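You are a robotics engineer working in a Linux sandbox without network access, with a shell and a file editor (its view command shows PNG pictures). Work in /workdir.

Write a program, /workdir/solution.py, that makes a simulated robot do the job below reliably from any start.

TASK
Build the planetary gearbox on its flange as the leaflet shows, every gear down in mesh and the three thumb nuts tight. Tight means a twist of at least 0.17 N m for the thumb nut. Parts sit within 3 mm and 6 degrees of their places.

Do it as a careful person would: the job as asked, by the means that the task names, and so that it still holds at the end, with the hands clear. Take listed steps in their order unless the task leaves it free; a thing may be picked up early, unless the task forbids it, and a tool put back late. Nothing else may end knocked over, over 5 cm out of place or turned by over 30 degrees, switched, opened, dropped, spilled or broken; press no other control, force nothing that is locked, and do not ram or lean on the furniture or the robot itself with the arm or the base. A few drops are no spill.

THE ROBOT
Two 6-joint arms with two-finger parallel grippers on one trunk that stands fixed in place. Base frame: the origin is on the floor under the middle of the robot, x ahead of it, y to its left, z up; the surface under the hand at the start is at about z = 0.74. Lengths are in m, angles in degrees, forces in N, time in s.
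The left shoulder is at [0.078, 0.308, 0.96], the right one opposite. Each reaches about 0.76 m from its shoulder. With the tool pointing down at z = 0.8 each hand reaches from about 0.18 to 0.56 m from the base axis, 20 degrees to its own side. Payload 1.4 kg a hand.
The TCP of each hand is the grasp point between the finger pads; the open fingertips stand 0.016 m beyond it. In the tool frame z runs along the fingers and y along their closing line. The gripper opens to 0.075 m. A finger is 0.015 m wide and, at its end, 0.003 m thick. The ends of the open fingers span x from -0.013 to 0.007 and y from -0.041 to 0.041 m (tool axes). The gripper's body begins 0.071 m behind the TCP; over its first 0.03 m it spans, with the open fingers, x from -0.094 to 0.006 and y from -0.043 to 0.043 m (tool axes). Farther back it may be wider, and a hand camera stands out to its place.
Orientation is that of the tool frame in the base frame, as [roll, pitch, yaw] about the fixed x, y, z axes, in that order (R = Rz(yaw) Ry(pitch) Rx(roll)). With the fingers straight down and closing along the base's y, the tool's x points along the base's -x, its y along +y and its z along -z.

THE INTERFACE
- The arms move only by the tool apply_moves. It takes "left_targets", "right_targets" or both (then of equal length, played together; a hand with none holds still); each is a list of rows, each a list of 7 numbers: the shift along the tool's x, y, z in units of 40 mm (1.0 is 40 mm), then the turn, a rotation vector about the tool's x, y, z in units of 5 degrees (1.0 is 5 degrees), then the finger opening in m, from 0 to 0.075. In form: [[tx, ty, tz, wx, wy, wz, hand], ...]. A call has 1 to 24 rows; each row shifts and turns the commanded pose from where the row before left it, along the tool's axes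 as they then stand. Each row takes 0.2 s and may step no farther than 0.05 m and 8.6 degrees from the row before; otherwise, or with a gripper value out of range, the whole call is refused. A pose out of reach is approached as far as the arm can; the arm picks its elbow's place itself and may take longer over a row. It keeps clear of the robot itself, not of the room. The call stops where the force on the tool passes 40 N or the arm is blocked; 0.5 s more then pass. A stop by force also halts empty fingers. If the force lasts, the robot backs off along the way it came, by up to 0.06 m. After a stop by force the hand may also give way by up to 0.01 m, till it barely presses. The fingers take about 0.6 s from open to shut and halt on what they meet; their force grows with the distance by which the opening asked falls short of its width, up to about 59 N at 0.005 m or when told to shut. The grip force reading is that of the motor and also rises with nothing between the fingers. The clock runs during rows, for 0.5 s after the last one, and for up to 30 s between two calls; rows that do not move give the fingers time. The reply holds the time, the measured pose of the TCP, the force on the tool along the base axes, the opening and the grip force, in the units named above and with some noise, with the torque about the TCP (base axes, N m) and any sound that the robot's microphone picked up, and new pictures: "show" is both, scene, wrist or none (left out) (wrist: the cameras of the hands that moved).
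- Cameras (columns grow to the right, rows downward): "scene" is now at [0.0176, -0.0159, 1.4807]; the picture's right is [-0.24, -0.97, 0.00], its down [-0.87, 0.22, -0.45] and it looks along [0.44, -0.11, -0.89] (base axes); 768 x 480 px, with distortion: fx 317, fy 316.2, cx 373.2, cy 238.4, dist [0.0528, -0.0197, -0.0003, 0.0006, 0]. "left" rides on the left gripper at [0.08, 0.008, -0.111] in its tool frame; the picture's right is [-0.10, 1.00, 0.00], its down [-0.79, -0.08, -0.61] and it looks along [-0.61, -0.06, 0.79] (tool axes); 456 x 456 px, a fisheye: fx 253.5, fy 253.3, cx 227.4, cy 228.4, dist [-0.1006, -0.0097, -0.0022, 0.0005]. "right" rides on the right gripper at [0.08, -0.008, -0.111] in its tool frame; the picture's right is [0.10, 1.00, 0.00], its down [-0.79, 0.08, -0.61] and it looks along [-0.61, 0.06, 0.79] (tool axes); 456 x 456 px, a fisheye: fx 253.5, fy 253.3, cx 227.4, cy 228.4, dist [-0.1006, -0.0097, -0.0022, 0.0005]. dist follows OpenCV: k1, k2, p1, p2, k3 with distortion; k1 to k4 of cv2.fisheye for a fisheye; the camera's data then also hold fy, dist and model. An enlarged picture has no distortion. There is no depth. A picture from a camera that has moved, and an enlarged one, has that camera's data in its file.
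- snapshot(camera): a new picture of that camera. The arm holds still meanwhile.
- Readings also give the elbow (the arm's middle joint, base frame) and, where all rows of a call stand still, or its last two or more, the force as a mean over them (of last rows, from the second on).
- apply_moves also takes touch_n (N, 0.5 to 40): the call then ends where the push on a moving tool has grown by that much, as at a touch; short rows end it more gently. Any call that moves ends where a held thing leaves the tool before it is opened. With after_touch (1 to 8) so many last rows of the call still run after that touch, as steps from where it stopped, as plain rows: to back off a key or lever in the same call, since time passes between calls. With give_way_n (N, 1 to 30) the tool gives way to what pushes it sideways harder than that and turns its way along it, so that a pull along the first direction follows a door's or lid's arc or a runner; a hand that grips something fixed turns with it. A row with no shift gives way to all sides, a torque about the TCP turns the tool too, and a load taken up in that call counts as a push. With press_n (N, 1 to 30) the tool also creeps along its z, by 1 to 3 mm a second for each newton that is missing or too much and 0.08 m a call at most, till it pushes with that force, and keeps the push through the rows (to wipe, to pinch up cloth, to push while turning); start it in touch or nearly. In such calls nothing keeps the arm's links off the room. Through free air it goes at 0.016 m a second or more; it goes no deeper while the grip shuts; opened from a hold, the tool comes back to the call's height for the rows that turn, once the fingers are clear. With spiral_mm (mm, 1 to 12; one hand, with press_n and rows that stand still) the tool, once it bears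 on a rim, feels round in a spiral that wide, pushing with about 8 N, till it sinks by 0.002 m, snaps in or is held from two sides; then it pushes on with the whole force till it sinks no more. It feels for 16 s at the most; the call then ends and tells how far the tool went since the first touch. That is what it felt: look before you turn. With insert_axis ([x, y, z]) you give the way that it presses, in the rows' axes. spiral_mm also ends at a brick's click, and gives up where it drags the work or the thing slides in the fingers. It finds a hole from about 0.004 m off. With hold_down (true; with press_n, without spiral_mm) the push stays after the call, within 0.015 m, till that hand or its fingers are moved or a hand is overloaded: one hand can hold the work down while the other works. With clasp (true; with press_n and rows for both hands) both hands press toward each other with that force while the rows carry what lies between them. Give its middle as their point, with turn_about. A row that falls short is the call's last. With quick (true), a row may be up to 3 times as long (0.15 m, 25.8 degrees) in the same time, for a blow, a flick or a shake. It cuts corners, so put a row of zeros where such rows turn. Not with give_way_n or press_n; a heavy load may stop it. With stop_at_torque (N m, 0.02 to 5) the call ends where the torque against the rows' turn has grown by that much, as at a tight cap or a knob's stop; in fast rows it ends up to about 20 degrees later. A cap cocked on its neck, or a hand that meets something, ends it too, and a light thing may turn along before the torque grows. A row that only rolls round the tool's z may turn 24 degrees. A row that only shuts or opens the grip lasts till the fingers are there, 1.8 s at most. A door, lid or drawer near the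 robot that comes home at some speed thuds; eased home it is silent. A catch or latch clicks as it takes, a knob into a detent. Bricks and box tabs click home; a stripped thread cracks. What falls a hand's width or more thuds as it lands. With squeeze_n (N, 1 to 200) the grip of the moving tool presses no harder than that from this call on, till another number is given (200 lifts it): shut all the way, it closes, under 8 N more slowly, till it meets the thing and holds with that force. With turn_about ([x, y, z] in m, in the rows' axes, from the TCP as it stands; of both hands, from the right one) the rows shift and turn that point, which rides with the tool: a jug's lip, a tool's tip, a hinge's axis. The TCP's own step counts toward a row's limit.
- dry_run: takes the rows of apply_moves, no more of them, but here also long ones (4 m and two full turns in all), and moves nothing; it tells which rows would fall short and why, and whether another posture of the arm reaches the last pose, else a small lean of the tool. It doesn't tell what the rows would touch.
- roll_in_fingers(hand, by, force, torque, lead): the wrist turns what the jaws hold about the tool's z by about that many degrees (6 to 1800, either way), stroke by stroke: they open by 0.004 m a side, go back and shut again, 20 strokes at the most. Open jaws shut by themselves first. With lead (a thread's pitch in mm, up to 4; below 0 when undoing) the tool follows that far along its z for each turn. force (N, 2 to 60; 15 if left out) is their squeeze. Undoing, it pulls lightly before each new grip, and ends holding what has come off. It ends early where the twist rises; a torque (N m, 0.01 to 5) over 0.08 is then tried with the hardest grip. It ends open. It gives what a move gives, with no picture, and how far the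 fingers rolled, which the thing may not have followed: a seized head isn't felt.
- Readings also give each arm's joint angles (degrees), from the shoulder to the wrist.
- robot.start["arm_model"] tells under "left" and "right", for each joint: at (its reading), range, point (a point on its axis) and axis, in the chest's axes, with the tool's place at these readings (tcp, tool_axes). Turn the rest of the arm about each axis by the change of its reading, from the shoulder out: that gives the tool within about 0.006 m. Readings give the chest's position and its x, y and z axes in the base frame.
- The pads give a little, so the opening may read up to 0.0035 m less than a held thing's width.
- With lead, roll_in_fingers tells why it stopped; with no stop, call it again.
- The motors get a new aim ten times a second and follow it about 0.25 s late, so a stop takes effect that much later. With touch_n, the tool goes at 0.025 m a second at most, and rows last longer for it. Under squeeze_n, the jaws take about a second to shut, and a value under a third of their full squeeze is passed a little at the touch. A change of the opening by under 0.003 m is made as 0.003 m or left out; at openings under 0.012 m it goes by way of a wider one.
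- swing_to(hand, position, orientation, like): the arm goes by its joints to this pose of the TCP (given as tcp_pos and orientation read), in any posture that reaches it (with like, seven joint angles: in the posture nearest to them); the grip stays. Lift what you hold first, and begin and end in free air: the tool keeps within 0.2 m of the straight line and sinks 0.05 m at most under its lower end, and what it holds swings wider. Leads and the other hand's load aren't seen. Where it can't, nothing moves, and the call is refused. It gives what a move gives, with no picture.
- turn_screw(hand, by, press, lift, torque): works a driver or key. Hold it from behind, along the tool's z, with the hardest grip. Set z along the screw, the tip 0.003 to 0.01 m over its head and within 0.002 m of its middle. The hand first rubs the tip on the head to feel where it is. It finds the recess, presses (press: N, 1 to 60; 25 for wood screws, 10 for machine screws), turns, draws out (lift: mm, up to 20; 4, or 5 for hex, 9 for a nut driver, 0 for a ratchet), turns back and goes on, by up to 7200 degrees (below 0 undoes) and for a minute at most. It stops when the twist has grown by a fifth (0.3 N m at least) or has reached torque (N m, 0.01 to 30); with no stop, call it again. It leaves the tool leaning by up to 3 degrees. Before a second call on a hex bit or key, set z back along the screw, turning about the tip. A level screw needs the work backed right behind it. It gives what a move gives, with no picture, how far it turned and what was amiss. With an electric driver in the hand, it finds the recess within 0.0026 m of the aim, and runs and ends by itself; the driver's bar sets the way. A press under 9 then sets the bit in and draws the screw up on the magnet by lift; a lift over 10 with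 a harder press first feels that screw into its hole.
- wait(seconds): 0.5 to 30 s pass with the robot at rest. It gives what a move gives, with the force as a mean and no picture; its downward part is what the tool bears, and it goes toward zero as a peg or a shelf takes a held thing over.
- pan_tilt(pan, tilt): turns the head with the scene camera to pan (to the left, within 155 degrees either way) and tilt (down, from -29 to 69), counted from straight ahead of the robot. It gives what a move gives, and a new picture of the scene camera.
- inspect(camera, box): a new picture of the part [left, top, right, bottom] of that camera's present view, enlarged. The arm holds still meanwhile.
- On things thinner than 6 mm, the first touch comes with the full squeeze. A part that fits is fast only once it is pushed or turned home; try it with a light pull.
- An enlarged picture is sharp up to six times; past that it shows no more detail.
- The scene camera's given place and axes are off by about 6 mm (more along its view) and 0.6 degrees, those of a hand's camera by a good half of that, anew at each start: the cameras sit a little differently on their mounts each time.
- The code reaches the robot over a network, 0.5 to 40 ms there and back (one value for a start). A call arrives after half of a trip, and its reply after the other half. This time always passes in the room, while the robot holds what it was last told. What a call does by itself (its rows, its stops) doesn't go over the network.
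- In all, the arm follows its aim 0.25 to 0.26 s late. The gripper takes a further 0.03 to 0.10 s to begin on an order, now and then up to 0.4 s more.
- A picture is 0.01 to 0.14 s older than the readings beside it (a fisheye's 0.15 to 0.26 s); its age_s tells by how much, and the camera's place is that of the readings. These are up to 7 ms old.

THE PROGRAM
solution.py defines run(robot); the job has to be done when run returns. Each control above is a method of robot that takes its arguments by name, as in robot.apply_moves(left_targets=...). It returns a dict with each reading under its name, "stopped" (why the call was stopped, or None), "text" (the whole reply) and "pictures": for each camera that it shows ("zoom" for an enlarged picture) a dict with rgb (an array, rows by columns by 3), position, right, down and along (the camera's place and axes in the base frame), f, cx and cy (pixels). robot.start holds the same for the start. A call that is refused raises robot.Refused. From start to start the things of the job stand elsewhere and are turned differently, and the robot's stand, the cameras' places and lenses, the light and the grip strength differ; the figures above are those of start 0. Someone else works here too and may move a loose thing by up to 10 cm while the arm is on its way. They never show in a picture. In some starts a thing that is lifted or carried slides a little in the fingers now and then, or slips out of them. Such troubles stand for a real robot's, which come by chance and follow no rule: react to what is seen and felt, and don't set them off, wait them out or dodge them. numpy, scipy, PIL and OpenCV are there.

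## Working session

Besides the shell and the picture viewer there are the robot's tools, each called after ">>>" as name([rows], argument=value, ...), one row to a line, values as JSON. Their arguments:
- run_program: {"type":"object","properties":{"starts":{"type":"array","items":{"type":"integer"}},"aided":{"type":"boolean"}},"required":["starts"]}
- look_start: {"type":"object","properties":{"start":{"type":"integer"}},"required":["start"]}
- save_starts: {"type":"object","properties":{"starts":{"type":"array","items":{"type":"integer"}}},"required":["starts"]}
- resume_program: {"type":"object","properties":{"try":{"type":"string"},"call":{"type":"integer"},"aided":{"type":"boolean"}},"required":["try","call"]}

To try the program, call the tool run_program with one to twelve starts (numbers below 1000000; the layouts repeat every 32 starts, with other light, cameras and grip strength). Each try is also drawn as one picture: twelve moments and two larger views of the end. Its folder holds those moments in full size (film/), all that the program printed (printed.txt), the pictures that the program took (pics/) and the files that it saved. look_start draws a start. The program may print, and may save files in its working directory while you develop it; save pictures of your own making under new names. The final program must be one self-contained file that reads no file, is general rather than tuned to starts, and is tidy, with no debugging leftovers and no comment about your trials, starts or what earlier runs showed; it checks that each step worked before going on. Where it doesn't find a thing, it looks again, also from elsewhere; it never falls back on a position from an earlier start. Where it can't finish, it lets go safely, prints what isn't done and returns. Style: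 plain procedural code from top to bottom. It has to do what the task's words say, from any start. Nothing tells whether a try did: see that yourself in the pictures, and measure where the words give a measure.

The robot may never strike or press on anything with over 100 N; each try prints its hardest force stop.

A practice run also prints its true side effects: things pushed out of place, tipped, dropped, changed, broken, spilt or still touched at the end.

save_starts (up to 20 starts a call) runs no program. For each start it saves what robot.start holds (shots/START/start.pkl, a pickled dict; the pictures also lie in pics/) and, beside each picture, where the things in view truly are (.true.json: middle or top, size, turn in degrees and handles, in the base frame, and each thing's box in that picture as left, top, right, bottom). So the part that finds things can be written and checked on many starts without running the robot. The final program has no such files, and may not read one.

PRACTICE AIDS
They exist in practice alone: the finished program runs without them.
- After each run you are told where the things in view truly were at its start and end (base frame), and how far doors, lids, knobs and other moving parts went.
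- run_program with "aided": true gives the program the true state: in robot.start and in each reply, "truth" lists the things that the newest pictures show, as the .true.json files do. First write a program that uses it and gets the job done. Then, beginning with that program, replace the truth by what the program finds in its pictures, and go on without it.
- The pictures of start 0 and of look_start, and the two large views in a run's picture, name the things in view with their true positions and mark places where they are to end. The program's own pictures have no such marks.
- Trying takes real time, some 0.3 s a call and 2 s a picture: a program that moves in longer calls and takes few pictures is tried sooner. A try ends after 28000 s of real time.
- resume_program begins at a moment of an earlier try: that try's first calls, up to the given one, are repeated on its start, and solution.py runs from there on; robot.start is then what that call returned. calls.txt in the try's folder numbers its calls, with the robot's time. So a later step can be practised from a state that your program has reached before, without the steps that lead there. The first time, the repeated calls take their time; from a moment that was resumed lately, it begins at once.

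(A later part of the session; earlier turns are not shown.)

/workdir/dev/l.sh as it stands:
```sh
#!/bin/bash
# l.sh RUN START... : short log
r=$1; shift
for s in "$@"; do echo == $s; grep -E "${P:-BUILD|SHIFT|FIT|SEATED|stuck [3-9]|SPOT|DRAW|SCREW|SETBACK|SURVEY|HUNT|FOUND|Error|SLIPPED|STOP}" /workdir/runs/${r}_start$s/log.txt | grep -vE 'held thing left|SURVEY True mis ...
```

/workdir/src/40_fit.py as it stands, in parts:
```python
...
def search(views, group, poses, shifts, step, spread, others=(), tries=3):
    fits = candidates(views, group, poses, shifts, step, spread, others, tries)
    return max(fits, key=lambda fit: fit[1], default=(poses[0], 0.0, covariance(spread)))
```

View /tmp/p.png

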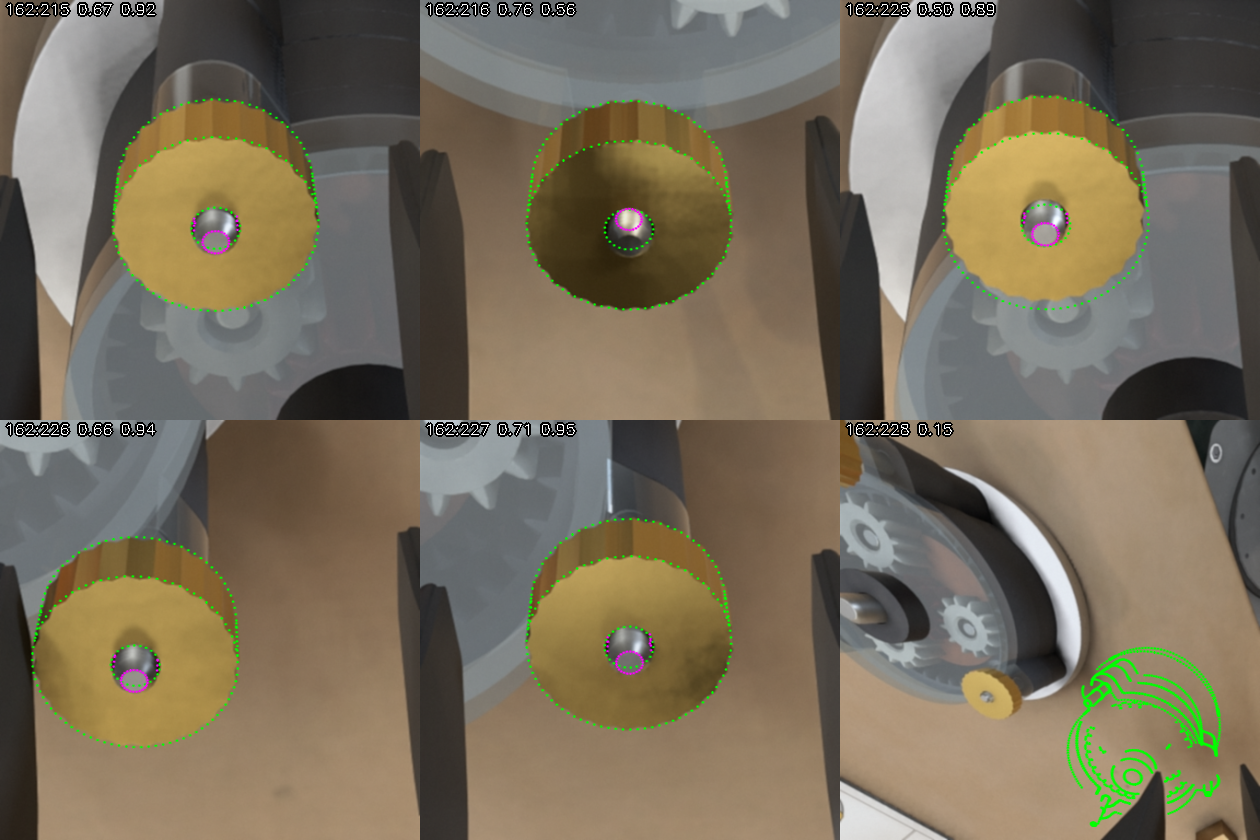

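```bash
cd /workdir && cat src/55_survey.py src/50_look.py
```

```text
# ---------------------------------------------------------------- surveying the table with the head's camera

CELL = 2.0
GRID = np.stack(np.meshgrid(np.arange(120, 1000, CELL), np.arange(-860, 860, CELL), [TABLE], indexing="ij"), -1)[:, :, 0]
# For each kind: its colour, and the inner radius, outer radius and height of the patch that shows this colour from above.
PATCH = {"flange": ("grey", 0, 60, 14), "cover": ("dull", 0, 45, 10), "ring": ("dull", 34, 47, 18), "blue": ("blue", 0, 26, 25),
         "orange": ("warm", 0, 29, 21), "red": ("red", 0, 12, 11), "bush": ("metal", 0, 19, 13), "holder": ("warm", 0, 28, 12),
         "nut": ("metal", 0, 12, 9), "planet": ("metal", 0, 13, 12)}
# The tilt at which a carrier rests when it has tipped over.
TIPPED = {"blue": 44.0, "orange": 44.0}
scene = {"lift": 0.0, "edges": None, "bare": None, "spots": {}, "empty": []}


def from_above(view):
    """The log of a picture's colours laid out on the table's plane, and how far inside the picture each cell is."""
    pixels = project(view, GRID)
    size = np.array(view["image"].shape[1::-1])
    return np.log(sample(view["image"], pixels) + 4), np.minimum(pixels, size - 1 - pixels).min(-1)


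def hue_of(colours):
    return colours[..., [0, 2]] - colours[..., 1:2]


def find_table(view):
    """The table's edges, as lines with outward normals."""
    colours, inside = from_above(view)
    colours = cv2.GaussianBlur(colours, (0, 0), 1.5)
    usual = np.median(colours[(np.abs(GRID[..., 0] - 480) < 120) & (np.abs(GRID[..., 1]) < 400) & (inside > 0)], axis=0)
    wood = (norm(hue_of(colours - usual)) < 0.11) & (colours[..., 1] > usual[1] - 0.5) & (inside > 0)
    _, labels, stats, _ = cv2.connectedComponentsWithStats(cv2.morphologyEx(wood.astype(np.uint8), cv2.MORPH_OPEN, np.ones((9, 9))))
    scene["bare"] = labels == 1 + stats[1:, cv2.CC_STAT_AREA].argmax()
    scene["edges"] = ConvexHull(GRID[scene["bare"]][:, :2]).equations


def room_to_edge(p):
    return -(p[..., :2] @ scene["edges"][:, :2].T + scene["edges"][:, 2]).max(-1)


def colour_maps(views):
    """For each colour, how much each cell of the table looks like it, taken from the view that shows the cell best."""
    best, tints = np.zeros(GRID.shape[:2]), np.zeros(GRID.shape, np.float32)
    top = room_to_edge(GRID[::4, ::4]).repeat(4, 0).repeat(4, 1)[:GRID.shape[0], :GRID.shape[1]] > 3
    for rank, view in enumerate(views):
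        colours, inside = from_above(view)
        valid = top & (inside > 0)
        if (valid & scene["bare"]).sum() < 500:
            continue
        wood = (valid & (norm(hue_of(colours) - np.median(hue_of(colours[valid & scene["bare"]]), axis=0)) < 0.09)).astype(np.float32)
        tint = colours - cv2.blur(colours * wood[..., None], (61, 61)) / (cv2.blur(wood, (61, 61))[..., None] + 1e-4)
        merit = np.where(valid, inside + 1 if rank else 0.5, 0)
        tints[merit > best], best = tint[merit > best], np.maximum(best, merit)
    (red, blue), light = np.moveaxis(hue_of(tints), -1, 0), tints[..., 1]
    ramp = lambda x, low, high: np.clip((x - low) / (high - low), 0, 1)
    grey = ramp(blue - red, 0.14, 0.24) * ramp(blue, 0.06, 0.12) * ramp(blue - red, 0.85, 0.65)
    maps = {"grey": grey, "dull": grey * ramp(light, 0.35, 0.2), "blue": ramp(blue - red, 0.65, 0.85),
            "red": ramp(red, 0.3, 0.45) * ramp(light, -0.3, -0.5)}
    maps["warm"] = np.maximum.reduce([ramp(-blue, 0.06, 0.16), ramp(light, 0.05, 0.15), ramp(-light, 0.3, 0.5)]) * (1 - np.maximum.reduce(list(maps.values())))
    # Glare can make brass as white as steel.
    return dict(maps, metal=np.minimum(maps["warm"] + grey, 1))


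def spots_for(kind, maps, eye):
    """The likeliest places of a kind's middle, best first."""
    colour, inner, outer, height = PATCH[kind]
    reach = int(outer / CELL) + 5
    radii = np.hypot(*np.mgrid[-reach:reach + 1, -reach:reach + 1]) * CELL
    patch, round_it = (radii >= inner) & (radii <= outer), ((radii > outer + 3) & (radii <= outer + 9)) | (radii < inner - 8)
    score = cv2.filter2D(maps[colour], -1, (patch / patch.sum() - 0.7 * round_it / round_it.sum()).astype(np.float32))
    spots = []
    while score.max() > 0.13 and len(spots) < COUNT[kind] + 14:
        p = GRID[np.unravel_index(score.argmax(), score.shape)]
        score[norm(GRID[..., :2] - p[:2]) < outer + 8] = 0
        spots.append(p + (eye - p) * height / (eye[2] - TABLE) * [1, 1, 0])
    return spots


def left_open(eye):
    """Which cells of the table are not hidden from eye by the known things."""
    cells = np.ones(GRID.shape[:2], np.uint8)
    for thing in things:
        P = SHAPES[thing["kind"]]["skin"]
        P = apply(thing["T"], P[P[:, 2] < 25] if thing["kind"] == "flange" else P) - eye
        hull = cv2.convexHull(((eye + P * (TABLE - eye[2]) / P[:, 2:] - GRID[0, 0])[:, 1::-1] / CELL).astype(np.int32))
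        cv2.fillConvexPoly(cells, hull, 0)
        cv2.polylines(cells, [hull], True, 0, 14 if thing["kind"] == "leaflet" else 4)
    return cells


def resting_pose(kind, p, R):
    """A part turned by R, with its middle over p and its lowest point on the table."""
    middle = R @ UP * HEIGHT[kind] / 2
    return frame((p[0] - middle[0], p[1] - middle[1], TABLE - (SHAPES[kind]["skin"] @ R.T)[:, 2].min()), R)


def lying_poses(kind, p, tilts, step):
    """A part at p with its axis tipped by each of the tilts, every way and turned every way, about step degrees apart."""
    return [resting_pose(kind, p, turn((0, 0, way)) @ turn((0, tilt, 0)) @ turn((0, 0, spin))) for tilt in np.array(tilts) * DEG
            for way in np.linspace(0, 2 * np.pi, max(1, round(360 / step * np.sin(tilt))), endpoint=False)
            for spin in np.arange(0, PERIOD.get(kind, 1), 30 if kind in ("blue", "orange") and tilt % np.pi else 15) * DEG]


def best_view(views, p):
    """The enlarged view that has p most in its middle, or else the whole one."""
    inside = [min(*pixel, *(view["image"].shape[1::-1] - pixel)) for view in views[1:] for pixel in [project(view, p)]]
    return views[1 + int(np.argmax(inside))] if max(inside) > 25 else views[0]


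def fit_from_head(views, group, poses, radius, tilting=0.6 * DEG, height=2.5):
    view, step = best_view(views, poses[0][:3, 3] + 15 * UP), 2.0
    others = [(SHAPES[thing["kind"]], thing["T"]) for thing in things if norm(thing["T"][:2, 3] - poses[0][:2, 3]) < 130
              and thing["where"] == "table" and thing["kind"] != group[0][0]["kind"]]
    spread = [radius, radius, height, tilting, tilting, 10 * DEG]
    T, support, _ = search([view], group, poses, disc_of_shifts(radius, step), step, spread, others, tries=2)
    if height > 5:
        T, support = max((T, support), refine([view], group, T, T, [30, 30, 30, 2 * DEG, 2 * DEG, 10 * DEG], others, 3)[:2], key=lambda fit: fit[1])
    trace_fit(view, group, T, others, support)  #DBG
    return T, support


def level(T):
    return upright(T[0, 3], T[1, 3], TABLE, yaw_of(T))


def on_leaflet(p):
    return any(x > -6 and abs(y) < 210 + 0.45 * x for leaflet in the("leaflet") for x, y, _ in [apply(inverse(leaflet["T"]), p)])


def taken(kind, p):
    """Whether a known thing stands where a part of this kind would have to be at p."""
    return on_leaflet(p) or any(norm((middle_of(thing) - p)[:2]) < 0.7 * (SIZE[thing["kind"]] + SIZE[kind])
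                                for thing in things if thing["where"] == "table" and thing["kind"] != "leaflet")


def missing(kind):
    return COUNT[kind] - len(the(kind))


def false_leads(kind, T):
    """How often a part of this kind was believed to be at T, and then was not."""
    return min(2, sum(other == kind and norm((apply(T, UP * HEIGHT[kind] / 2) - p)[:2]) < 18 for other, p in scene["empty"]))


def find_flange(views, spots):
    """Looks for the flange, with what is built on it, first where it was."""
    known = the("flange")
    group = group_of(known[0]) if known else [(SHAPES["flange"], np.eye(4))]
    starts = [spun(thing["T"], 6 * DEG, 3 * DEG) for thing in known] + [spun(frame(p), 60 * DEG, 4 * DEG) for p in spots if p[0] < 740][:6]
    for poses in starts:
        T, support = fit_from_head(views, group, poses, 14, height=2.5 if known else 12)
        if support > 0.57:
            if known:
                was = yaw_of(known[0]["T"])
                move_thing(known[0], upright(*T[:2, 3], TABLE, was + wrap(yaw_of(T) - was, 120 * DEG)))
            else:
                scene["lift"] += TABLE - T[2, 3]
                add_thing("flange", level(T))
            return True
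    return False


def find_leaflet(view):
    behind = shifted(frame(the("flange")[0]["T"][:3, 3]), [150, 0, 0])
    T, support, _ = search([view], [(SHAPES["leaflet"], np.eye(4))], spun(behind, 20 * DEG, 1.5 * DEG), disc_of_shifts(140, 6), 6,
                           [20, 20, 3, DEG, DEG, 5 * DEG])
    trace_fit(view, [(SHAPES["leaflet"], np.eye(4))], T, [], support)  #DBG
    add_thing("leaflet", level(T) if support > 0.35 else shifted(behind, [-40, 0, 0]))


def find_parts(views, kind, spots):
    group, turning = [(SHAPES[kind], np.eye(4))], PERIOD.get(kind, 0) / 2 * DEG
    least = {"planet": 0.46, "nut": 0.72}.get(kind, 0.62)
    built = [(SHAPES[thing["kind"]], thing["T"]) for thing in the("flange") + stack()]
    spots = [p for p in spots if seen(views[0], p[None] + 9 * UP, built)[0]]
    for tilt in [0, TIPPED[kind]] if kind in TIPPED else [0]:
        fits = []
        for p in spots:
            if taken(kind, p) or sum(support > least + 0.15 for _, support in fits) >= missing(kind):
                continue
            if tilt == 0:
                T, support = fit_from_head(views, group, spun(frame(p), turning, 2.5 / SIZE[kind]), 22 if kind == "holder" else 11)
                fits.append((level(T), support))
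            else:
                fits.append(fit_from_head(views, group, lying_poses(kind, p, [tilt], 10), 13, 4 * DEG))
        trace("survey", kind, tilt, np.array([support for _, support in fits]))  #DBG
        fits = [(T, support - 0.12 * false_leads(kind, T)) for T, support in fits]
        for T, support in sorted(fits, key=lambda fit: -fit[1]):
            if support > least and missing(kind) and not taken(kind, T[:3, 3]):
                add_thing(kind, T)


def head_view(picture):
    view = make_view(picture)
    return dict(view, pose=shifted(view["pose"], scene["lift"] * UP))


def survey_views(robot, pan, tilt):
    """The whole picture of the table, then enlarged ones that together cover the part within reach."""
    reply = robot.pan_tilt(pan=pan, tilt=tilt)
    trace_picture("scene", reply)  #DBG
    views = [head_view(reply["pictures"]["scene"])]
    views[0]["number"] = CUR["pic"]  #DBG
    if scene["edges"] is None:
        find_table(views[0])
    front = GRID[room_to_edge(GRID[:, GRID.shape[1] // 2]).clip(None, 0).argmax(), 0, 0]
    for ahead, sides in ((115, (-400, 0, 400)), (365, (-420, 0, 420))):
        for side in sides:
            reply = robot.inspect(camera="scene", box=zoom_box(views[0], np.array([front + ahead, side, TABLE]), 155, 40))
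            trace_picture("scene", reply)  #DBG
            views.append(head_view(reply["pictures"]["zoom"]))
            views[-1]["number"] = CUR["pic"]  #DBG
    return views


def read_survey(views):
    """Finds the flange and the things that are missing, and notes where the rest may lie. Returns whether the flange was seen."""
    maps, eye = colour_maps(views), views[0]["pose"][:3, 3]
    if not find_flange(views, spots_for("flange", maps, eye)):
        return False
    if missing("leaflet"):
        for view in views:
            view["pose"] = shifted(view["given"], scene["lift"] * UP)
        find_table(views[0])
        find_leaflet(views[0])
        maps = colour_maps(views)
    for kind in list(PATCH)[1:]:
        if missing(kind):
            find_parts(views, kind, spots_for(kind, maps, eye))
    unexplained = {colour: cells * left_open(eye) for colour, cells in maps.items()}
    scene["spots"] = {kind: spots_for(kind, unexplained, eye) for kind in COUNT if kind in PATCH and missing(kind)}
    return True


# ---------------------------------------------------------------- looking with a hand's camera

LEAST_SUPPORT = 0.55


def zoom_box(view, p, half, least):
    rows, columns = view["image"].shape[:2]
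    size = np.array([columns, rows])
    reach = size / rows * np.clip(half * scale_at(view, p), least, rows / 2 - 1)
    middle = np.clip(project(view, p), reach, size - reach)
    return [int(round(x)) for x in (*(middle - reach), *(middle + reach))]


def look(arm, p, half):
    """An enlarged picture of what lies within half of the point p."""
    hand = arm["hand"]
    box = zoom_box(dict(arm["lens"], pose=tool_now(arm) @ arm["mount"]), p, half, 38)
    reply = arm["robot"].inspect(camera=hand, box=box)
    view = make_view(reply["pictures"]["zoom"])
    trace_picture(hand, reply)  #DBG
    view["number"] = CUR["pic"]  #DBG
    return posed(arm, view)


def posed(arm, view):
    """Sets a view's pose, and what of the hand is in its way, from the arm as it stands."""
    tool = tool_now(arm)
    view["pose"] = tool @ arm["mount"]
    view["blockers"] = [(gripper_shape(round(arm["width"])), tool, 0.9)]
    if arm["held"]:
        view["blockers"].append((SHAPES[arm["held"]["kind"]], tool @ arm["hold"], 0.9))
    return view


def calibrate_mount(arm):
    """Finds how the camera sits on the hand from the outline of the fingers at two openings."""
    views, groups = [], []
    for opening in (60, 25):
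        relax(arm, 6, opening)
        views.append(dict(look(arm, apply(tool_now(arm), [-8, 0, -6]), opening / 2 + 24), pose=arm["given mount"], blockers=[]))
        groups.append([(gripper_shape(arm["width"]), np.eye(4))])
    shifts = np.stack(np.meshgrid(*[np.arange(-9, 9.1, 1.0)] * 3), -1).reshape(-1, 3)
    scores = sum(sweep([view], group, [np.eye(4)], shifts, 1.5)[0] for view, group in zip(views, groups))
    T, prior = frame(shifts[scores.argmax()]), np.eye(4)
    loose = np.array([4, 4, 4, 0.3 * DEG, 0.3 * DEG, 0.3 * DEG])
    for _ in range(2):
        first, first_support, spread = refine(views[:1], groups[0], T, prior, loose)
        T, support, _ = refine(views[1:], groups[1], first, first, spread)
    trace("mount", arm["hand"], difference(T, np.eye(4)) / SC, first_support, support)  #DBG
    arm["mount"] = inverse(T) @ arm["given mount"]
    return min(first_support, support) > 0.5


def expected_spread(arm, T):
    """How the fit of the landmark at T depends on the arm's errors, and the covariance that it is expected to have."""
    J = jacobian(arm, arm["now"], T[:3, 3])
    H = np.c_[-J @ error_terms(arm, arm["now"]), -np.eye(6)[:, :3], np.eye(6)]
    unmodelled = J @ np.diag(np.square(np.array([0.1, 0.05, 0.05, 0.08, 0.08, 0.1]) * DEG)) @ J.T
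    return H, H @ arm["doubt"] @ H.T + unmodelled + covariance([0.25, 0.25, 0.25, 0.1 * DEG, 0.1 * DEG, 0.1 * DEG])


def set_landmark(arm, thing, shift, yaw):
    arm["landmark"] = thing
    arm["errors"][14:], arm["doubt"][14:], arm["doubt"][:, 14:] = 0, 0, 0
    arm["doubt"][14:, 14:] = covariance([shift, shift, *ERROR_SPREAD[16:19], yaw])


def landmark_pose(arm):
    """Where the arm expects its landmark: the table's height and slope, as the arm finds them, differ from place to place."""
    return nudged(arm["landmark"]["T"], arm["errors"][14:])


def fit_landmark(arm, view, radius):
    """Finds the landmark, which stands on the table, in a view within radius of where it is thought to be."""
    thing, T = arm["landmark"], landmark_pose(arm)
    spread = expected_spread(arm, T)[1]
    step = np.clip(radius / 6, 1.2, max(2.0, SIZE[thing["kind"]] / 13))
    layer = max(4.0, 3 * step)
    layers = int(2.5 * np.sqrt(spread[2, 2]) / layer)
    turning = min(2.5 * np.sqrt(spread[5, 5]), PERIOD.get(thing["kind"], 0) / 2 * DEG)
    shifts = disc_of_shifts(radius, step, np.arange(-layers, layers + 1) * layer)
    loose = spread + covariance([radius / 2, radius / 2, 0, 0, 0, turning / 2])
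    fits = [refine([view], group_of(thing), T, T, loose, neighbours(thing), 2.0),
            search([view], group_of(thing), spun(T, turning, step / SIZE[thing["kind"]]), shifts, step, loose, neighbours(thing))]
    T, support, _ = max(fits, key=lambda fit: fit[1])
    return refine([view], group_of(thing), T, landmark_pose(arm), loose, neighbours(thing), 1.0)[:2]


def locate(arm, thing, radius=8.0, view=None):
    """Measures a thing on the table in a picture, and from it the arm's own errors. Returns the view, or None."""
    if arm["landmark"] is not thing:
        set_landmark(arm, thing, 3.0, 5 * DEG)
    radius = max(radius, 2.5 * np.sqrt(np.trace(expected_spread(arm, thing["T"])[1][:2, :2])))
    view = view or look(arm, middle_of(thing), max(SIZE[thing["kind"]], HEIGHT[thing["kind"]] * 0.6) + radius)
    T, support = fit_landmark(arm, view, radius)
    if thing["kind"] not in PERIOD:
        T = T @ upright(yaw=yaw_of(inverse(T) @ thing["T"]))
    H, spread = expected_spread(arm, thing["T"])
    miss = difference(T, landmark_pose(arm))
    surprise = miss @ np.linalg.solve(spread, miss)
    trace("locate", arm["hand"], thing["kind"], "sup", support, "miss", miss / SC, "surprise", float(surprise), "radius", float(radius))  #DBG
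    trace_fit(view, group_of(thing), T, neighbours(thing), support)  #DBG
    if support < LEAST_SUPPORT:
        return None
    flat = np.array([1, 1, 0, 0, 0, 1])
    if surprise > 30:
        move_thing(thing, nudged(thing["T"], miss * flat))
        set_landmark(arm, thing, 10.0, 10 * DEG)
        H, spread = expected_spread(arm, thing["T"])
    T, support, after = refine([view], group_of(thing), T, landmark_pose(arm), spread, neighbours(thing), 0.8, 0.1 / SIZE[thing["kind"]])
    gain = arm["doubt"] @ H.T @ np.linalg.inv(spread)
    arm["errors"] += gain @ difference(T, landmark_pose(arm))
    arm["doubt"] += covariance(0.01 * ERROR_SPREAD) - gain @ (spread - after) @ gain.T
    move_thing(thing, nudged(thing["T"], arm["errors"][14:] * flat))
    arm["errors"][14:] *= 1 - flat
    before = view["pose"]
    view["seen at"] = posed(arm, view)["pose"] @ inverse(before) @ T
    trace("   left", difference(view["seen at"], thing["T"]) / SC, "T", thing["T"][:2, 3], yaw_of(thing["T"]) / DEG)  #DBG
    return view
```

```bash
cd /workdir && cat > dev/nutstat.py <<'E'
import re,glob,sys,numpy as np
rows=[];ends=[]
for f in sorted(sum([glob.glob(f'runs/{r}_start*/log.txt') for r in sys.argv[1:]],[])):
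    prev=None;turned=0;Ms=[]
    for l in open(f):
        if 'SCREW' in l: prev=None;turned=0
        m=re.search(r'stroke (-\d+) \[(.*?)\].* M (\S+)',l)
        if m: turned-=int(m[1]); Ms.append((int(m[1]),float(m[3]),float(m[2].split()[2])))
        m=re.search(r'p(\d+) NUT height (\S+) sup (\S+) (\S+)',l)
        if m:
            h=float(m[2])
            rows.append((f[5:-8],int(m[1]),h,float(m[3]),float(m[4]),np.nan if prev is None else h-(prev-turned/360*.8),turned))
            if Ms and Ms[-1][0]==-4: ends.append((f[5:-8],h,[x[1] for x in Ms[-6:]],Ms[-1][2], len([x for x in Ms if x[0]==-4])))
            prev=h;turned=0;Ms=[]
d=np.array([r[2:] for r in rows])
print(len(d),'dev pct',np.nanpercentile(d[:,3],[0,1,5,50,95,99,100]).round(2))
print('sup',np.percentile(d[:,1],[0,1,5,50]),'tip',np.percentile(d[:,2],[0,1,5,50]))
print('first',np.percentile(d[np.isnan(d[:,3]),0],[0,5,50,95,100]))
for r in rows:
    if abs(r[5])>0.35 or r[4]<0.7 or r[3]<0.55: print(r[0],r[1],np.round(r[2:],2))
print('end heights',np.percentile([e[1] for e in ends],[0,5,50,95,100]), 'n4',np.percentile([e[4] for e in ends],[0,5,50,95,100]))
for e in ends:
    if e[3]<-1.5 or e[4]>10: print(e)
E
python3 dev/nutstat.py 027 028 031
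```

```text
735 dev pct [-3.04 -0.3  -0.18  0.01  0.17  0.24  5.3 ]
sup [0.5  0.58 0.68 0.76] tip [0.56 0.81 0.85 0.95]
first [88.35 91.74 91.85 91.94 91.99]
028_start12 237 [9.076e+01 5.400e-01 9.600e-01 2.000e-02 2.100e+02]
028_start12 242 [ 91.72   0.62   0.68   3.42 210.  ]
028_start12 243 [ 88.21   0.74   0.9   -3.04 210.  ]
028_start130 247 [ 92.12   0.76   0.82   3.08 210.  ]
028_start130 248 [ 88.82   0.58   0.96  -2.83 210.  ]
031_start161 268 [ 88.31   0.76   0.81  -0.39 210.  ]
031_start162 216 [ 92.27   0.76   0.56   5.3  156.  ]
031_start162 225 [88.35  0.5   0.89   nan  0.  ]
031_start162 226 [ 87.16   0.66   0.94  -0.72 210.  ]
end heights [86.83   86.891  87.02   87.1295 92.27  ] n4 [ 1.  6.  9. 14. 18.]
('028_start12', 87.01, [0.21, 0.25, 0.29, 0.38, 0.44, 0.42], -1.95, 10)
('028_start17', 86.94, [0.26, 0.28, 0.32, 0.37, 0.45, 0.43], -0.85, 12)
('028_start17', 87.07, [0.27, 0.3, 0.34, 0.36, 0.44, 0.48], -1.43, 12)
('028_start19', 87.05, [0.28, 0.32, 0.32, 0.34, 0.38, 0.39], 1.14, 14)
('031_start160', 87.06, [0.26, 0.27, 0.34, 0.37, 0.38, 0.42], -0.37, 12)
('031_start161', 87.02, [0.27, 0.28, 0.31, 0.36, 0.4, 0.43], -0.21, 11)
('031_start162', 92.27, [0.19, 0.09, 0.21, 0.24, 0.43, 0.48], -4.71, 18)
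('031_start165', 87.01, [0.3, 0.36, 0.4, 0.38, 0.49, 0.5], -2.0, 12)
('031_start165', 87.08, [0.25, 0.27, 0.3, 0.33, 0.39, 0.42], -1.9, 6)
('031_start167', 87.06, [0.17, 0.17, 0.31, 0.36, 0.41, 0.41], -1.8, 3)
('031_start169', 87.13, [0.32, 0.34, 0.37, 0.36, 0.45, 0.45], -0.39, 11)
('031_start170', 87.15, [0.3, 0.33, 0.36, 0.39, 0.44, 0.5], -1.75, 10)
('031_start170', 87.05, [0.27, 0.29, 0.34, 0.36, 0.44, 0.5], -2.53, 8)
('031_start170', 87.05, [0.26, 0.36, 0.36, 0.36, 0.43, 0.42], -2.91, 6)
('031_start173', 87.02, [0.26, 0.28, 0.35, 0.4, 0.41, 0.48], -2.16, 8)
('031_start173', 87.02, [0.26, 0.24, 0.32, 0.36, 0.42, 0.42], -1.38, 11)
('031_start173', 87.25, [0.31, 0.32, 0.35, 0.4, 0.43, 0.46], -2.39, 9)
('031_start174', 87.03, [0.43, 0.35, 0.21, 0.29, 0.44, 0.46], -0.89, 11)
('031_start174', 86.96, [0.26, 0.32, 0.38, 0.36, 0.44, 0.46], -0.13, 14)
('031_start177', 86.96, [0.25, 0.29, 0.32, 0.36, 0.42, 0.44], -1.27, 12)
('031_start177', 87.02, [0.27, 0.27, 0.35, 0.3, 0.4, 0.42], -1.31, 11)
('031_start181', 87.0, [0.3, 0.29, 0.36, 0.35, 0.42, 0.45], 1.81, 14)
('031_start181', 87.03, [0.3, 0.31, 0.32, 0.35, 0.4, 0.4], 1.72, 16)
```

```bash
cd /workdir && grep -n "def group_of" -A12 src/*.py | cut -d- -f3- ; grep -n "def move_thing" -A8 src/*.py | cut -d- -f3-; cat dev/r.py; cat dev/t_survey2.py | head -40; P="SETBACK|SURVEY|HUNT|FOUND|SHIFT|FIT bush|DRAW|SPOT" dev/l.sh 031 160 181 167 169 177 163
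```

```text
src/35_parts.py:160:def group_of(thing):
    """A thing's shape, for the flange also those of what is fixed on it, each with its place in the thing's frame."""
    return [(SHAPES[member["kind"]], inverse(thing["T"]) @ member["T"]) for member in [thing] + fixed_on(thing)]


def move_thing(thing, T):
    for member in stack() if thing["kind"] == "flange" else []:
        member["T"] = T @ inverse(thing["T"]) @ member["T"]
    thing["T"] = T


def neighbours(thing):
    """The shapes and poses of what may hide a thing."""
src/35_parts.py:165:def move_thing(thing, T):
    for member in stack() if thing["kind"] == "flange" else []:
        member["T"] = T @ inverse(thing["T"]) @ member["T"]
    thing["T"] = T


def neighbours(thing):
    """The shapes and poses of what may hide a thing."""
    return [(SHAPES[other["kind"]], other["T"]) for other in things
import sys; sys.path.insert(0,'/workdir/dev')
exec(open('/workdir/dev/lib.py').read())
def state(run,k=-1):
    st=pickle.load(open(sorted(glob.glob('/workdir/runs/'+run+'/state_*.pkl'))[k],'rb'))
    arms.update(st['arms']); things[:]=st['things']; scene.update(st['scene']); work.update(st['work']); return st
import sys; sys.path.insert(0,'/workdir/dev')
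exec(open('/workdir/dev/lib.py').read())
for R in sys.argv[1:]:
  for D in sorted(glob.glob('/workdir/runs/'+R+'*')):
    if not os.path.exists(D+'/log.pkl'): continue
    d=load_run(D); things.clear(); TXT.clear(); scene.update(lift=0.,edges=None,spots={},empty=[]); t0=time.time()
    views=[make_view(load_pic(e['file'])) for e in d['pics'][:7]]
    for v in views: v['number']=0
    find_table(views[0]); ok=read_survey(views); err=[]
    for t in d['pics'][0]['truth'] or []:
        k=KEY[t['name']]; c=np.array(t['centre'])*1000
        if the(k): err.append(min((middle_of(x)[:2]-c[:2] for x in the(k)),key=norm))
    err=np.array(err or [[0,0]])
    print(D[14:],'' if ok else 'NOFLANGE',{k:missing(k) for k in COUNT if missing(k)},'spread %.0f'%norm(err-err.mean(0)).max(),' '.join(' '.join(l.split()[3:]) for l in TXT if ' nut ' in l or ' planet ' in l).replace('0.','.'),flush=True)
== 160
 111 p23 SPOT [380 -90 740]
 116 p24 SHIFT cover right [402 -37] to [ 442 -460] lean 0.00 tilt 0.00 to 0.00
 153 p29 SHIFT nut right [ 414 -134] to [ 456 -194] lean 0.00 tilt 0.00 to 0.00
 183 p33 DRAW right [576 20] to [380 -90] lean 28
 247 p41 DRAW left [ 410 -107] to [380 -90] lean 20
 384 p58 FIT bush left 3.49 of 9.60
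 425 p68 FIT bush left 3.28 of 9.60
 494 p78 FIT bush left 3.39 of 9.60
 526 p82 FIT bush left 3.39 of 9.60
 592 p92 FIT bush left 3.23 of 9.60
 624 p94 FIT bush left 3.54 of 9.60
 687 p104 FIT bush left 3.30 of 9.60
 691 p104 SETBACK the bush would not go in [build_next, fit_in]
 738 p116 SETBACK the bush is not where it was [build_next, look_first, find_loose, lose]
 759 p118 HUNT bush [374 30] top 20 sup 0.73 [385 -81 751 ] tilt 0.57
 835 p139 FIT bush left -0.07 of 9.60
1379 p223 SHIFT planet left [641 170] to [330 30] lean 36 tilt 0.00 to 0.00
1493 p236 SHIFT planet left [610 416] to [330 30] lean 28 tilt 0.00 to 0.00
== 181
 20 p7 SURVEY True missing {} lying [(blue, 45)]
 114 p23 SPOT [410 160 740]
 129 p24 SHIFT blue left [426 260] to [386 310] lean 20 tilt 44 to 0.00
 171 p29 SHIFT red left [371 148] to [372 394] lean 0.00 tilt 0.00 to 0.00
 212 p34 SHIFT bush left [468 159] to [414 464] lean 0.00 tilt 0.00 to 0.00
 246 p38 DRAW left [594 81] to [410 160] lean 28
 310 p47 SETBACK the flange is not where it was [prepare_work_spot, draw_flange, find_loose, lose]
 333 p55 SHIFT cover left [408 6.89] to [400 576] lean 10 tilt 0.00 to 0.00
 380 p60 SHIFT blue left [395 246] to [386 310] lean 0.00 tilt 0.00 to 0.00
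 412 p64 DRAW left [380 137] to [410 160] lean 0.00
 481 p74 FIT bush left 1.82 of 9.60
 541 p84 SHIFT ring left [625 233] to [414 -12] lean 28 tilt 0.00 to 0.00
 803 p125 SHIFT orange right [ 465 -157] to [386 16] lean 10 tilt 0.00 to 0.00
 913 p138 SHIFT ring right [604 -99] to [400 2.] lean 28 tilt 0.00 to 0.00
1026 p153 SHIFT planet left [701 360] to [470 366] lean 47 tilt 0.00 to 0.00
1129 p166 SHIFT planet right [ 521 -261 ] to [372 16] lean 10 tilt 0.00 to 0.00
1252 p179 SHIFT planet right [ 620 -303] to [372 16] lean 28 tilt 0.00 to 0.00
1548 p228 SHIFT nut right [ 498 -323] to [372 16] lean 10 tilt 0.00 to 0.00
1655 p241 SHIFT nut right [ 708 -147] to [386 30] lean 47 tilt 0.00 to 0.00
== 167
 114 p23 SPOT [ 390 -110 740]
 118 p24 SHIFT cover right [ 411 -127] to [ 386 -544] lean 0.00 tilt 0.00 to 0.00
 150 p28 DRAW right [ 578 -144] to [ 390 -110] lean 20
 224 p36 SHIFT bush left [545 244] to [ 344 -222] lean 36 tilt 0.00 to 0.00
 308 p47 FIT bush left 2.14 of 9.60
 322 p49 SHIFT blue right [627 65] to [ 484 -208] lean 47 tilt 0.00 to 0.00
 770 p121 SETBACK the planet is not where it was [build_next, look_first, find_loose, lose]
 779 p122 HUNT planet [523 129 ] top 20 sup 0.63 [462 132 742] tilt 1.30
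 903 p148 SHIFT planet left [351 287] to [344 2.] lean 0.00 tilt 0.00 to 0.00
1198 p195 SETBACK the nut slipped out of the fingers [build_next, take, check_hold, check_grip, lose]
1208 p196 HUNT nut [ 479 -484] top 20 sup 0.81 [ 490 -448 735] tilt 0.33
1208 p197 FOUND nut table [ 490 -447 753] tilt 178
1215 p204 SURVEY True missing {} lying [(nut, 178)]
1290 p217 SHIFT nut right [ 490 -447] to [ 373 -396] lean 130 tilt 178 to 90
1336 p222 SHIFT nut right [ 377 -398] to [ 375 -403] lean 60 tilt 90 to 30
== 169
 19 p7 SURVEY True missing {} lying [(blue, 44)]
 111 p23 SPOT [ 420 -160 740]
 115 p24 SHIFT cover right [388 -73] to [ 428 -362] lean 0.00 tilt 0.00 to 0.00
 153 p29 SHIFT ring right [ 589 -165] to [ 414 -544] lean 20 tilt 0.00 to 0.00
 190 p34 SHIFT nut right [ 471 -185] to [372 -40] lean 0.00 tilt 0.00 to 0.00
 225 p39 SHIFT planet right [500 -91] to [ 498 -278] lean 10 tilt 0.00 to 0.00
 259 p43 DRAW right [611 -9.68] to [ 420 -160] lean 36
 340 p53 SHIFT bush left [402 268] to [372 16] lean 0.00 tilt 0.00 to 0.00
 424 p68 FIT bush left 0.77 of 9.60
 445 p70 SHIFT blue left [431 191] to [386 30] lean 40 tilt 45 to 0.00
 783 p120 SETBACK the orange is not where it was [build_next, look_first, find_loose, lose]
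 791 p121 HUNT orange [ 518 -477] top 20 sup 0.88 [ 558 -448 737] tilt 0.72
 791 p122 FOUND orange table [ 558 -448 737] tilt 0.69
 875 p138 SHIFT ring left [647 146] to [400 44] lean 36 tilt 0.00 to 0.00
1000 p153 SHIFT planet right [ 650 -302] to [ 442 -474] lean 36 tilt 0.00 to 0.00
1094 p166 SHIFT planet left [499 226] to [372 16] lean 10 tilt 0.00 to 0.00
1199 p179 SHIFT planet left [715 321] to [372 16] lean 47 tilt 0.00 to 0.00
== 177
 112 p23 SPOT [370 -70 740]
 117 p24 SHIFT cover right [369 43] to [ 484 -320] lean 10 tilt 0.00 to 0.00
 148 p28 DRAW right [516 54] to [370 -70] lean 20
 270 p48 FIT bush left 1.40 of 9.60
 497 p79 SETBACK the planet is not where it was [build_next, look_first, find_loose, lose]
 506 p80 HUNT planet [426 179] top 20 sup 0.67 [486 178 742] tilt 0.20
 506 p81 FOUND planet table [487 178 741] tilt 0.48
 875 p147 SHIFT planet right [ 658 -245] to [ 470 -208] lean 36 tilt 0.00 to 0.00
 972 p162 SHIFT planet right [ 728 -235 ] to [ 470 -208] lean 47 tilt 0.00 to 0.00
1085 p177 SHIFT red left [647 40] to [ 386 -236] lean 42 tilt 0.00 to 0.00
1312 p210 SHIFT nut right [ 645 -367] to [ 470 -362] lean 36 tilt 0.00 to 0.00
1398 p223 SHIFT nut right [659 -31] to [ 470 -222] lean 42 tilt 0.00 to 0.00
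== 163
 113 p23 SPOT [340 70 740]
 128 p24 SHIFT cover left [302 65] to [428 366] lean 0.00 tilt 0.00 to 0.00
 159 p28 DRAW left [464 49] to [340 70] lean 10
 264 p42 FIT bush left 2.30 of 9.60
 464 p73 SETBACK the planet is not where it was [build_next, look_first, find_loose, lose]
 472 p74 HUNT planet [322 331] top 20 sup 0.69 [360 381 740] tilt 2.17
 472 p75 FOUND planet table [359 380 741] tilt 0.23
1097 p183 SHIFT nut right [619 -34] to [ 442 -124] lean 42 tilt 0.00 to 0.00
```

```bash
cd /workdir && cat runs/02[78]_start*/log.txt runs/031_start*/log.txt | grep -E " FIT " | awk '{print $4,$6}' | python3 -c "
import sys,numpy as np,collections
d=collections.defaultdict(list)
for l in sys.stdin:
    k,v=l.split(); d[k].append(float(v))
for k,v in d.items():
    v=np.sort(v); print(k,len(v),np.percentile(v,[0,10,50,75,90]).round(1), v[v>1.9].round(1))
"; awk '$1>335 && $1<430' runs/031_start160/log.txt | cut -c1-170 | grep -v "travel\|    left" | head -50; grep -n "GRIP =" -A4 src/35_parts.py
```

```text
bush 29 [-0.9 -0.2  1.5  2.3  3.4] [1.9 2.1 2.3 2.3 3.2 3.3 3.3 3.4 3.4 3.5 3.5]
blue 22 [-1.5 -1.1 -0.3 -0.2  0.1] []
ring 48 [-0.6 -0.5  0.2  0.7  1.2] [40.6 41.2 67.  67.5]
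planet 131 [-1.2 -0.2  0.4  0.7  1.2] []
orange 22 [-0.7 -0.   0.4  0.6  0.9] []
red 22 [-0.2 -0.1  0.4  0.5  1.4] [ 2.  19.9]
cover 22 [-0.4 -0.   0.3  0.7  1.2] [ 2.4 15.1]
nut 65 [-1.2 -0.6  0.2  0.6  1.1] [11.9 12.4]
 336.3 p52     settled 7 [-0.39 -0.44 -0.04  0.12 -0.89 -0.99]
 336.3 p53  hold bush sup 0.94 change [ 0.02  0.03 -0.03  0.06 -0.01 -0.  ] tilt 0.90
 336.3 p54  locate left flange sup 0.82 miss [-0.2  -0.06  0.29 -0.01  0.03  0.  ] surprise 0.29 radius 4.00
 348.2 p54     settled 7 [-0.77 -0.44  0.07  0.08 -0.85 -0.83]
 348.2 p55  hold bush sup 0.94 change [ 0.02  0.01 -0.02  0.02 -0.04  0.  ] tilt 0.88
 348.2 p56  locate left flange sup 0.85 miss [-0.09 -0.02  0.17 -0.02  0.04  0.01] surprise 0.18 radius 4.00
 358.2 p56     settled 7 [-0.72 -0.66 -0.01  0.12 -0.84 -0.33]
 358.2 p57  hold bush sup 0.94 change [-0.02 -0.01  0.02 -0.01  0.02 -0.  ] tilt 0.99
 358.2 p58  locate left flange sup 0.85 miss [-0.09 -0.08  0.33 -0.07  0.07 -0.05] surprise 0.76 radius 4.00
 360.3 p58     dipped -1.75 [0.26 1.37 7.84 0.06 0.96 0.36]
 362.0 p58     lower left 3.58 stuck 0 [-0.97 -0.37 -0.08  0.65  0.06] F [ 2.58 -2.16  4.01]
 363.8 p58     lower left 3.50 stuck 1 [-0.33  0.41 -0.06  0.67  0.19] F [ 1.76 -1.91  5.85]
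 365.5 p58     lower left 3.39 stuck 2 [-1.2  -0.58 -0.08  0.66  0.04] F [-0.3   0.57  4.77]
 371.8 p58     lower left 3.23 stuck 3 [-0.22 -0.55 -0.14  0.07 -0.81] F [ 7.72 -8.52  1.44]
 378.1 p58     lower left 2.99 stuck 4 [-0.23 -0.34  0.21 -0.01 -0.69] F [ 7.68 -8.26  1.34]
 384.4 p58     lower left 3.49 stuck 5 [-0.25 -0.79 -0.37  0.03 -0.68] F [ 8.56 -7.88  1.43]
 384.4 p58  FIT bush left 3.49 of 9.60
 388.2 p59  hold bush sup 0.94 change [-0.07 -0.04  0.05 -0.02  0.12  0.  ] tilt 0.76
 388.2 p60  locate left flange sup 0.83 miss [ 0.54  0.36 -0.   -0.02  0.09  0.22] surprise 1.61 radius 4.00
 391.0 p61  hold bush sup 0.94 change [-0.03 -0.01  0.03  0.    0.06 -0.  ] tilt 0.31
 391.0 p62  locate left flange sup 0.83 miss [ 0.68  0.03  0.1  -0.05 -0.01  0.26] surprise 1.83 radius 4.00
 393.8 p63  hold bush sup 0.94 change [ 0.    0.01 -0.01  0.02  0.02 -0.  ] tilt 0.30
 393.8 p64  locate left flange sup 0.83 miss [ 0.67  0.09  0.14 -0.04 -0.    0.24] surprise 1.50 radius 4.00
 396.7 p65  hold bush sup 0.94 change [ 0.07  0.05 -0.08  0.06 -0.08 -0.  ] tilt 0.23
 396.7 p66  locate left flange sup 0.83 miss [ 0.35  0.11  0.03 -0.01  0.02  0.27] surprise 1.74 radius 4.00
 399.4 p67  hold bush sup 0.94 change [ 0.03  0.02 -0.03  0.01 -0.04  0.  ] tilt 0.13
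 399.4 p68  locate left flange sup 0.84 miss [0.18 0.23 0.04 0.01 0.03 0.24] surprise 1.36 radius 4.00
 401.5 p68     dipped -1.92 [0.24 1.24 7.68 0.24 0.29 0.14]
 403.2 p68     lower left 3.03 stuck 0 [0.1  0.09 0.04 0.32 0.19] F [-0.87  0.43  3.91]
 405.0 p68     lower left 2.95 stuck 1 [0.23 0.4  0.05 0.32 0.21] F [ 1.78 -2.94  6.14]
 406.7 p68     lower left 3.18 stuck 2 [0.43 0.4  0.02 0.29 0.22] F [ 3.95 -4.92  5.79]
 413.2 p68     lower left 3.29 stuck 3 [-0.1  -0.58 -0.01 -0.01 -0.42] F [ 8.14 -8.19 -0.44]
 419.5 p68     lower left 3.27 stuck 4 [-0.71 -1.16 -0.02 -0.01 -0.31] F [ 8.38 -8.52 -0.68]
 425.8 p68     lower left 3.28 stuck 5 [-0.33 -0.81 -0.16  0.   -0.31] F [ 8.42 -8.65 -0.77]
 425.8 p68  FIT bush left 3.28 of 9.60
 429.7 p69  hold bush sup 0.94 change [-0.01  0.01 -0.02  0.02  0.04 -0.  ] tilt 0.39
 429.7 p70  locate left flange sup 0.82 miss [ 0.45  0.6  -0.29  0.03  0.07  0.34] surprise 2.86 radius 4.00
```

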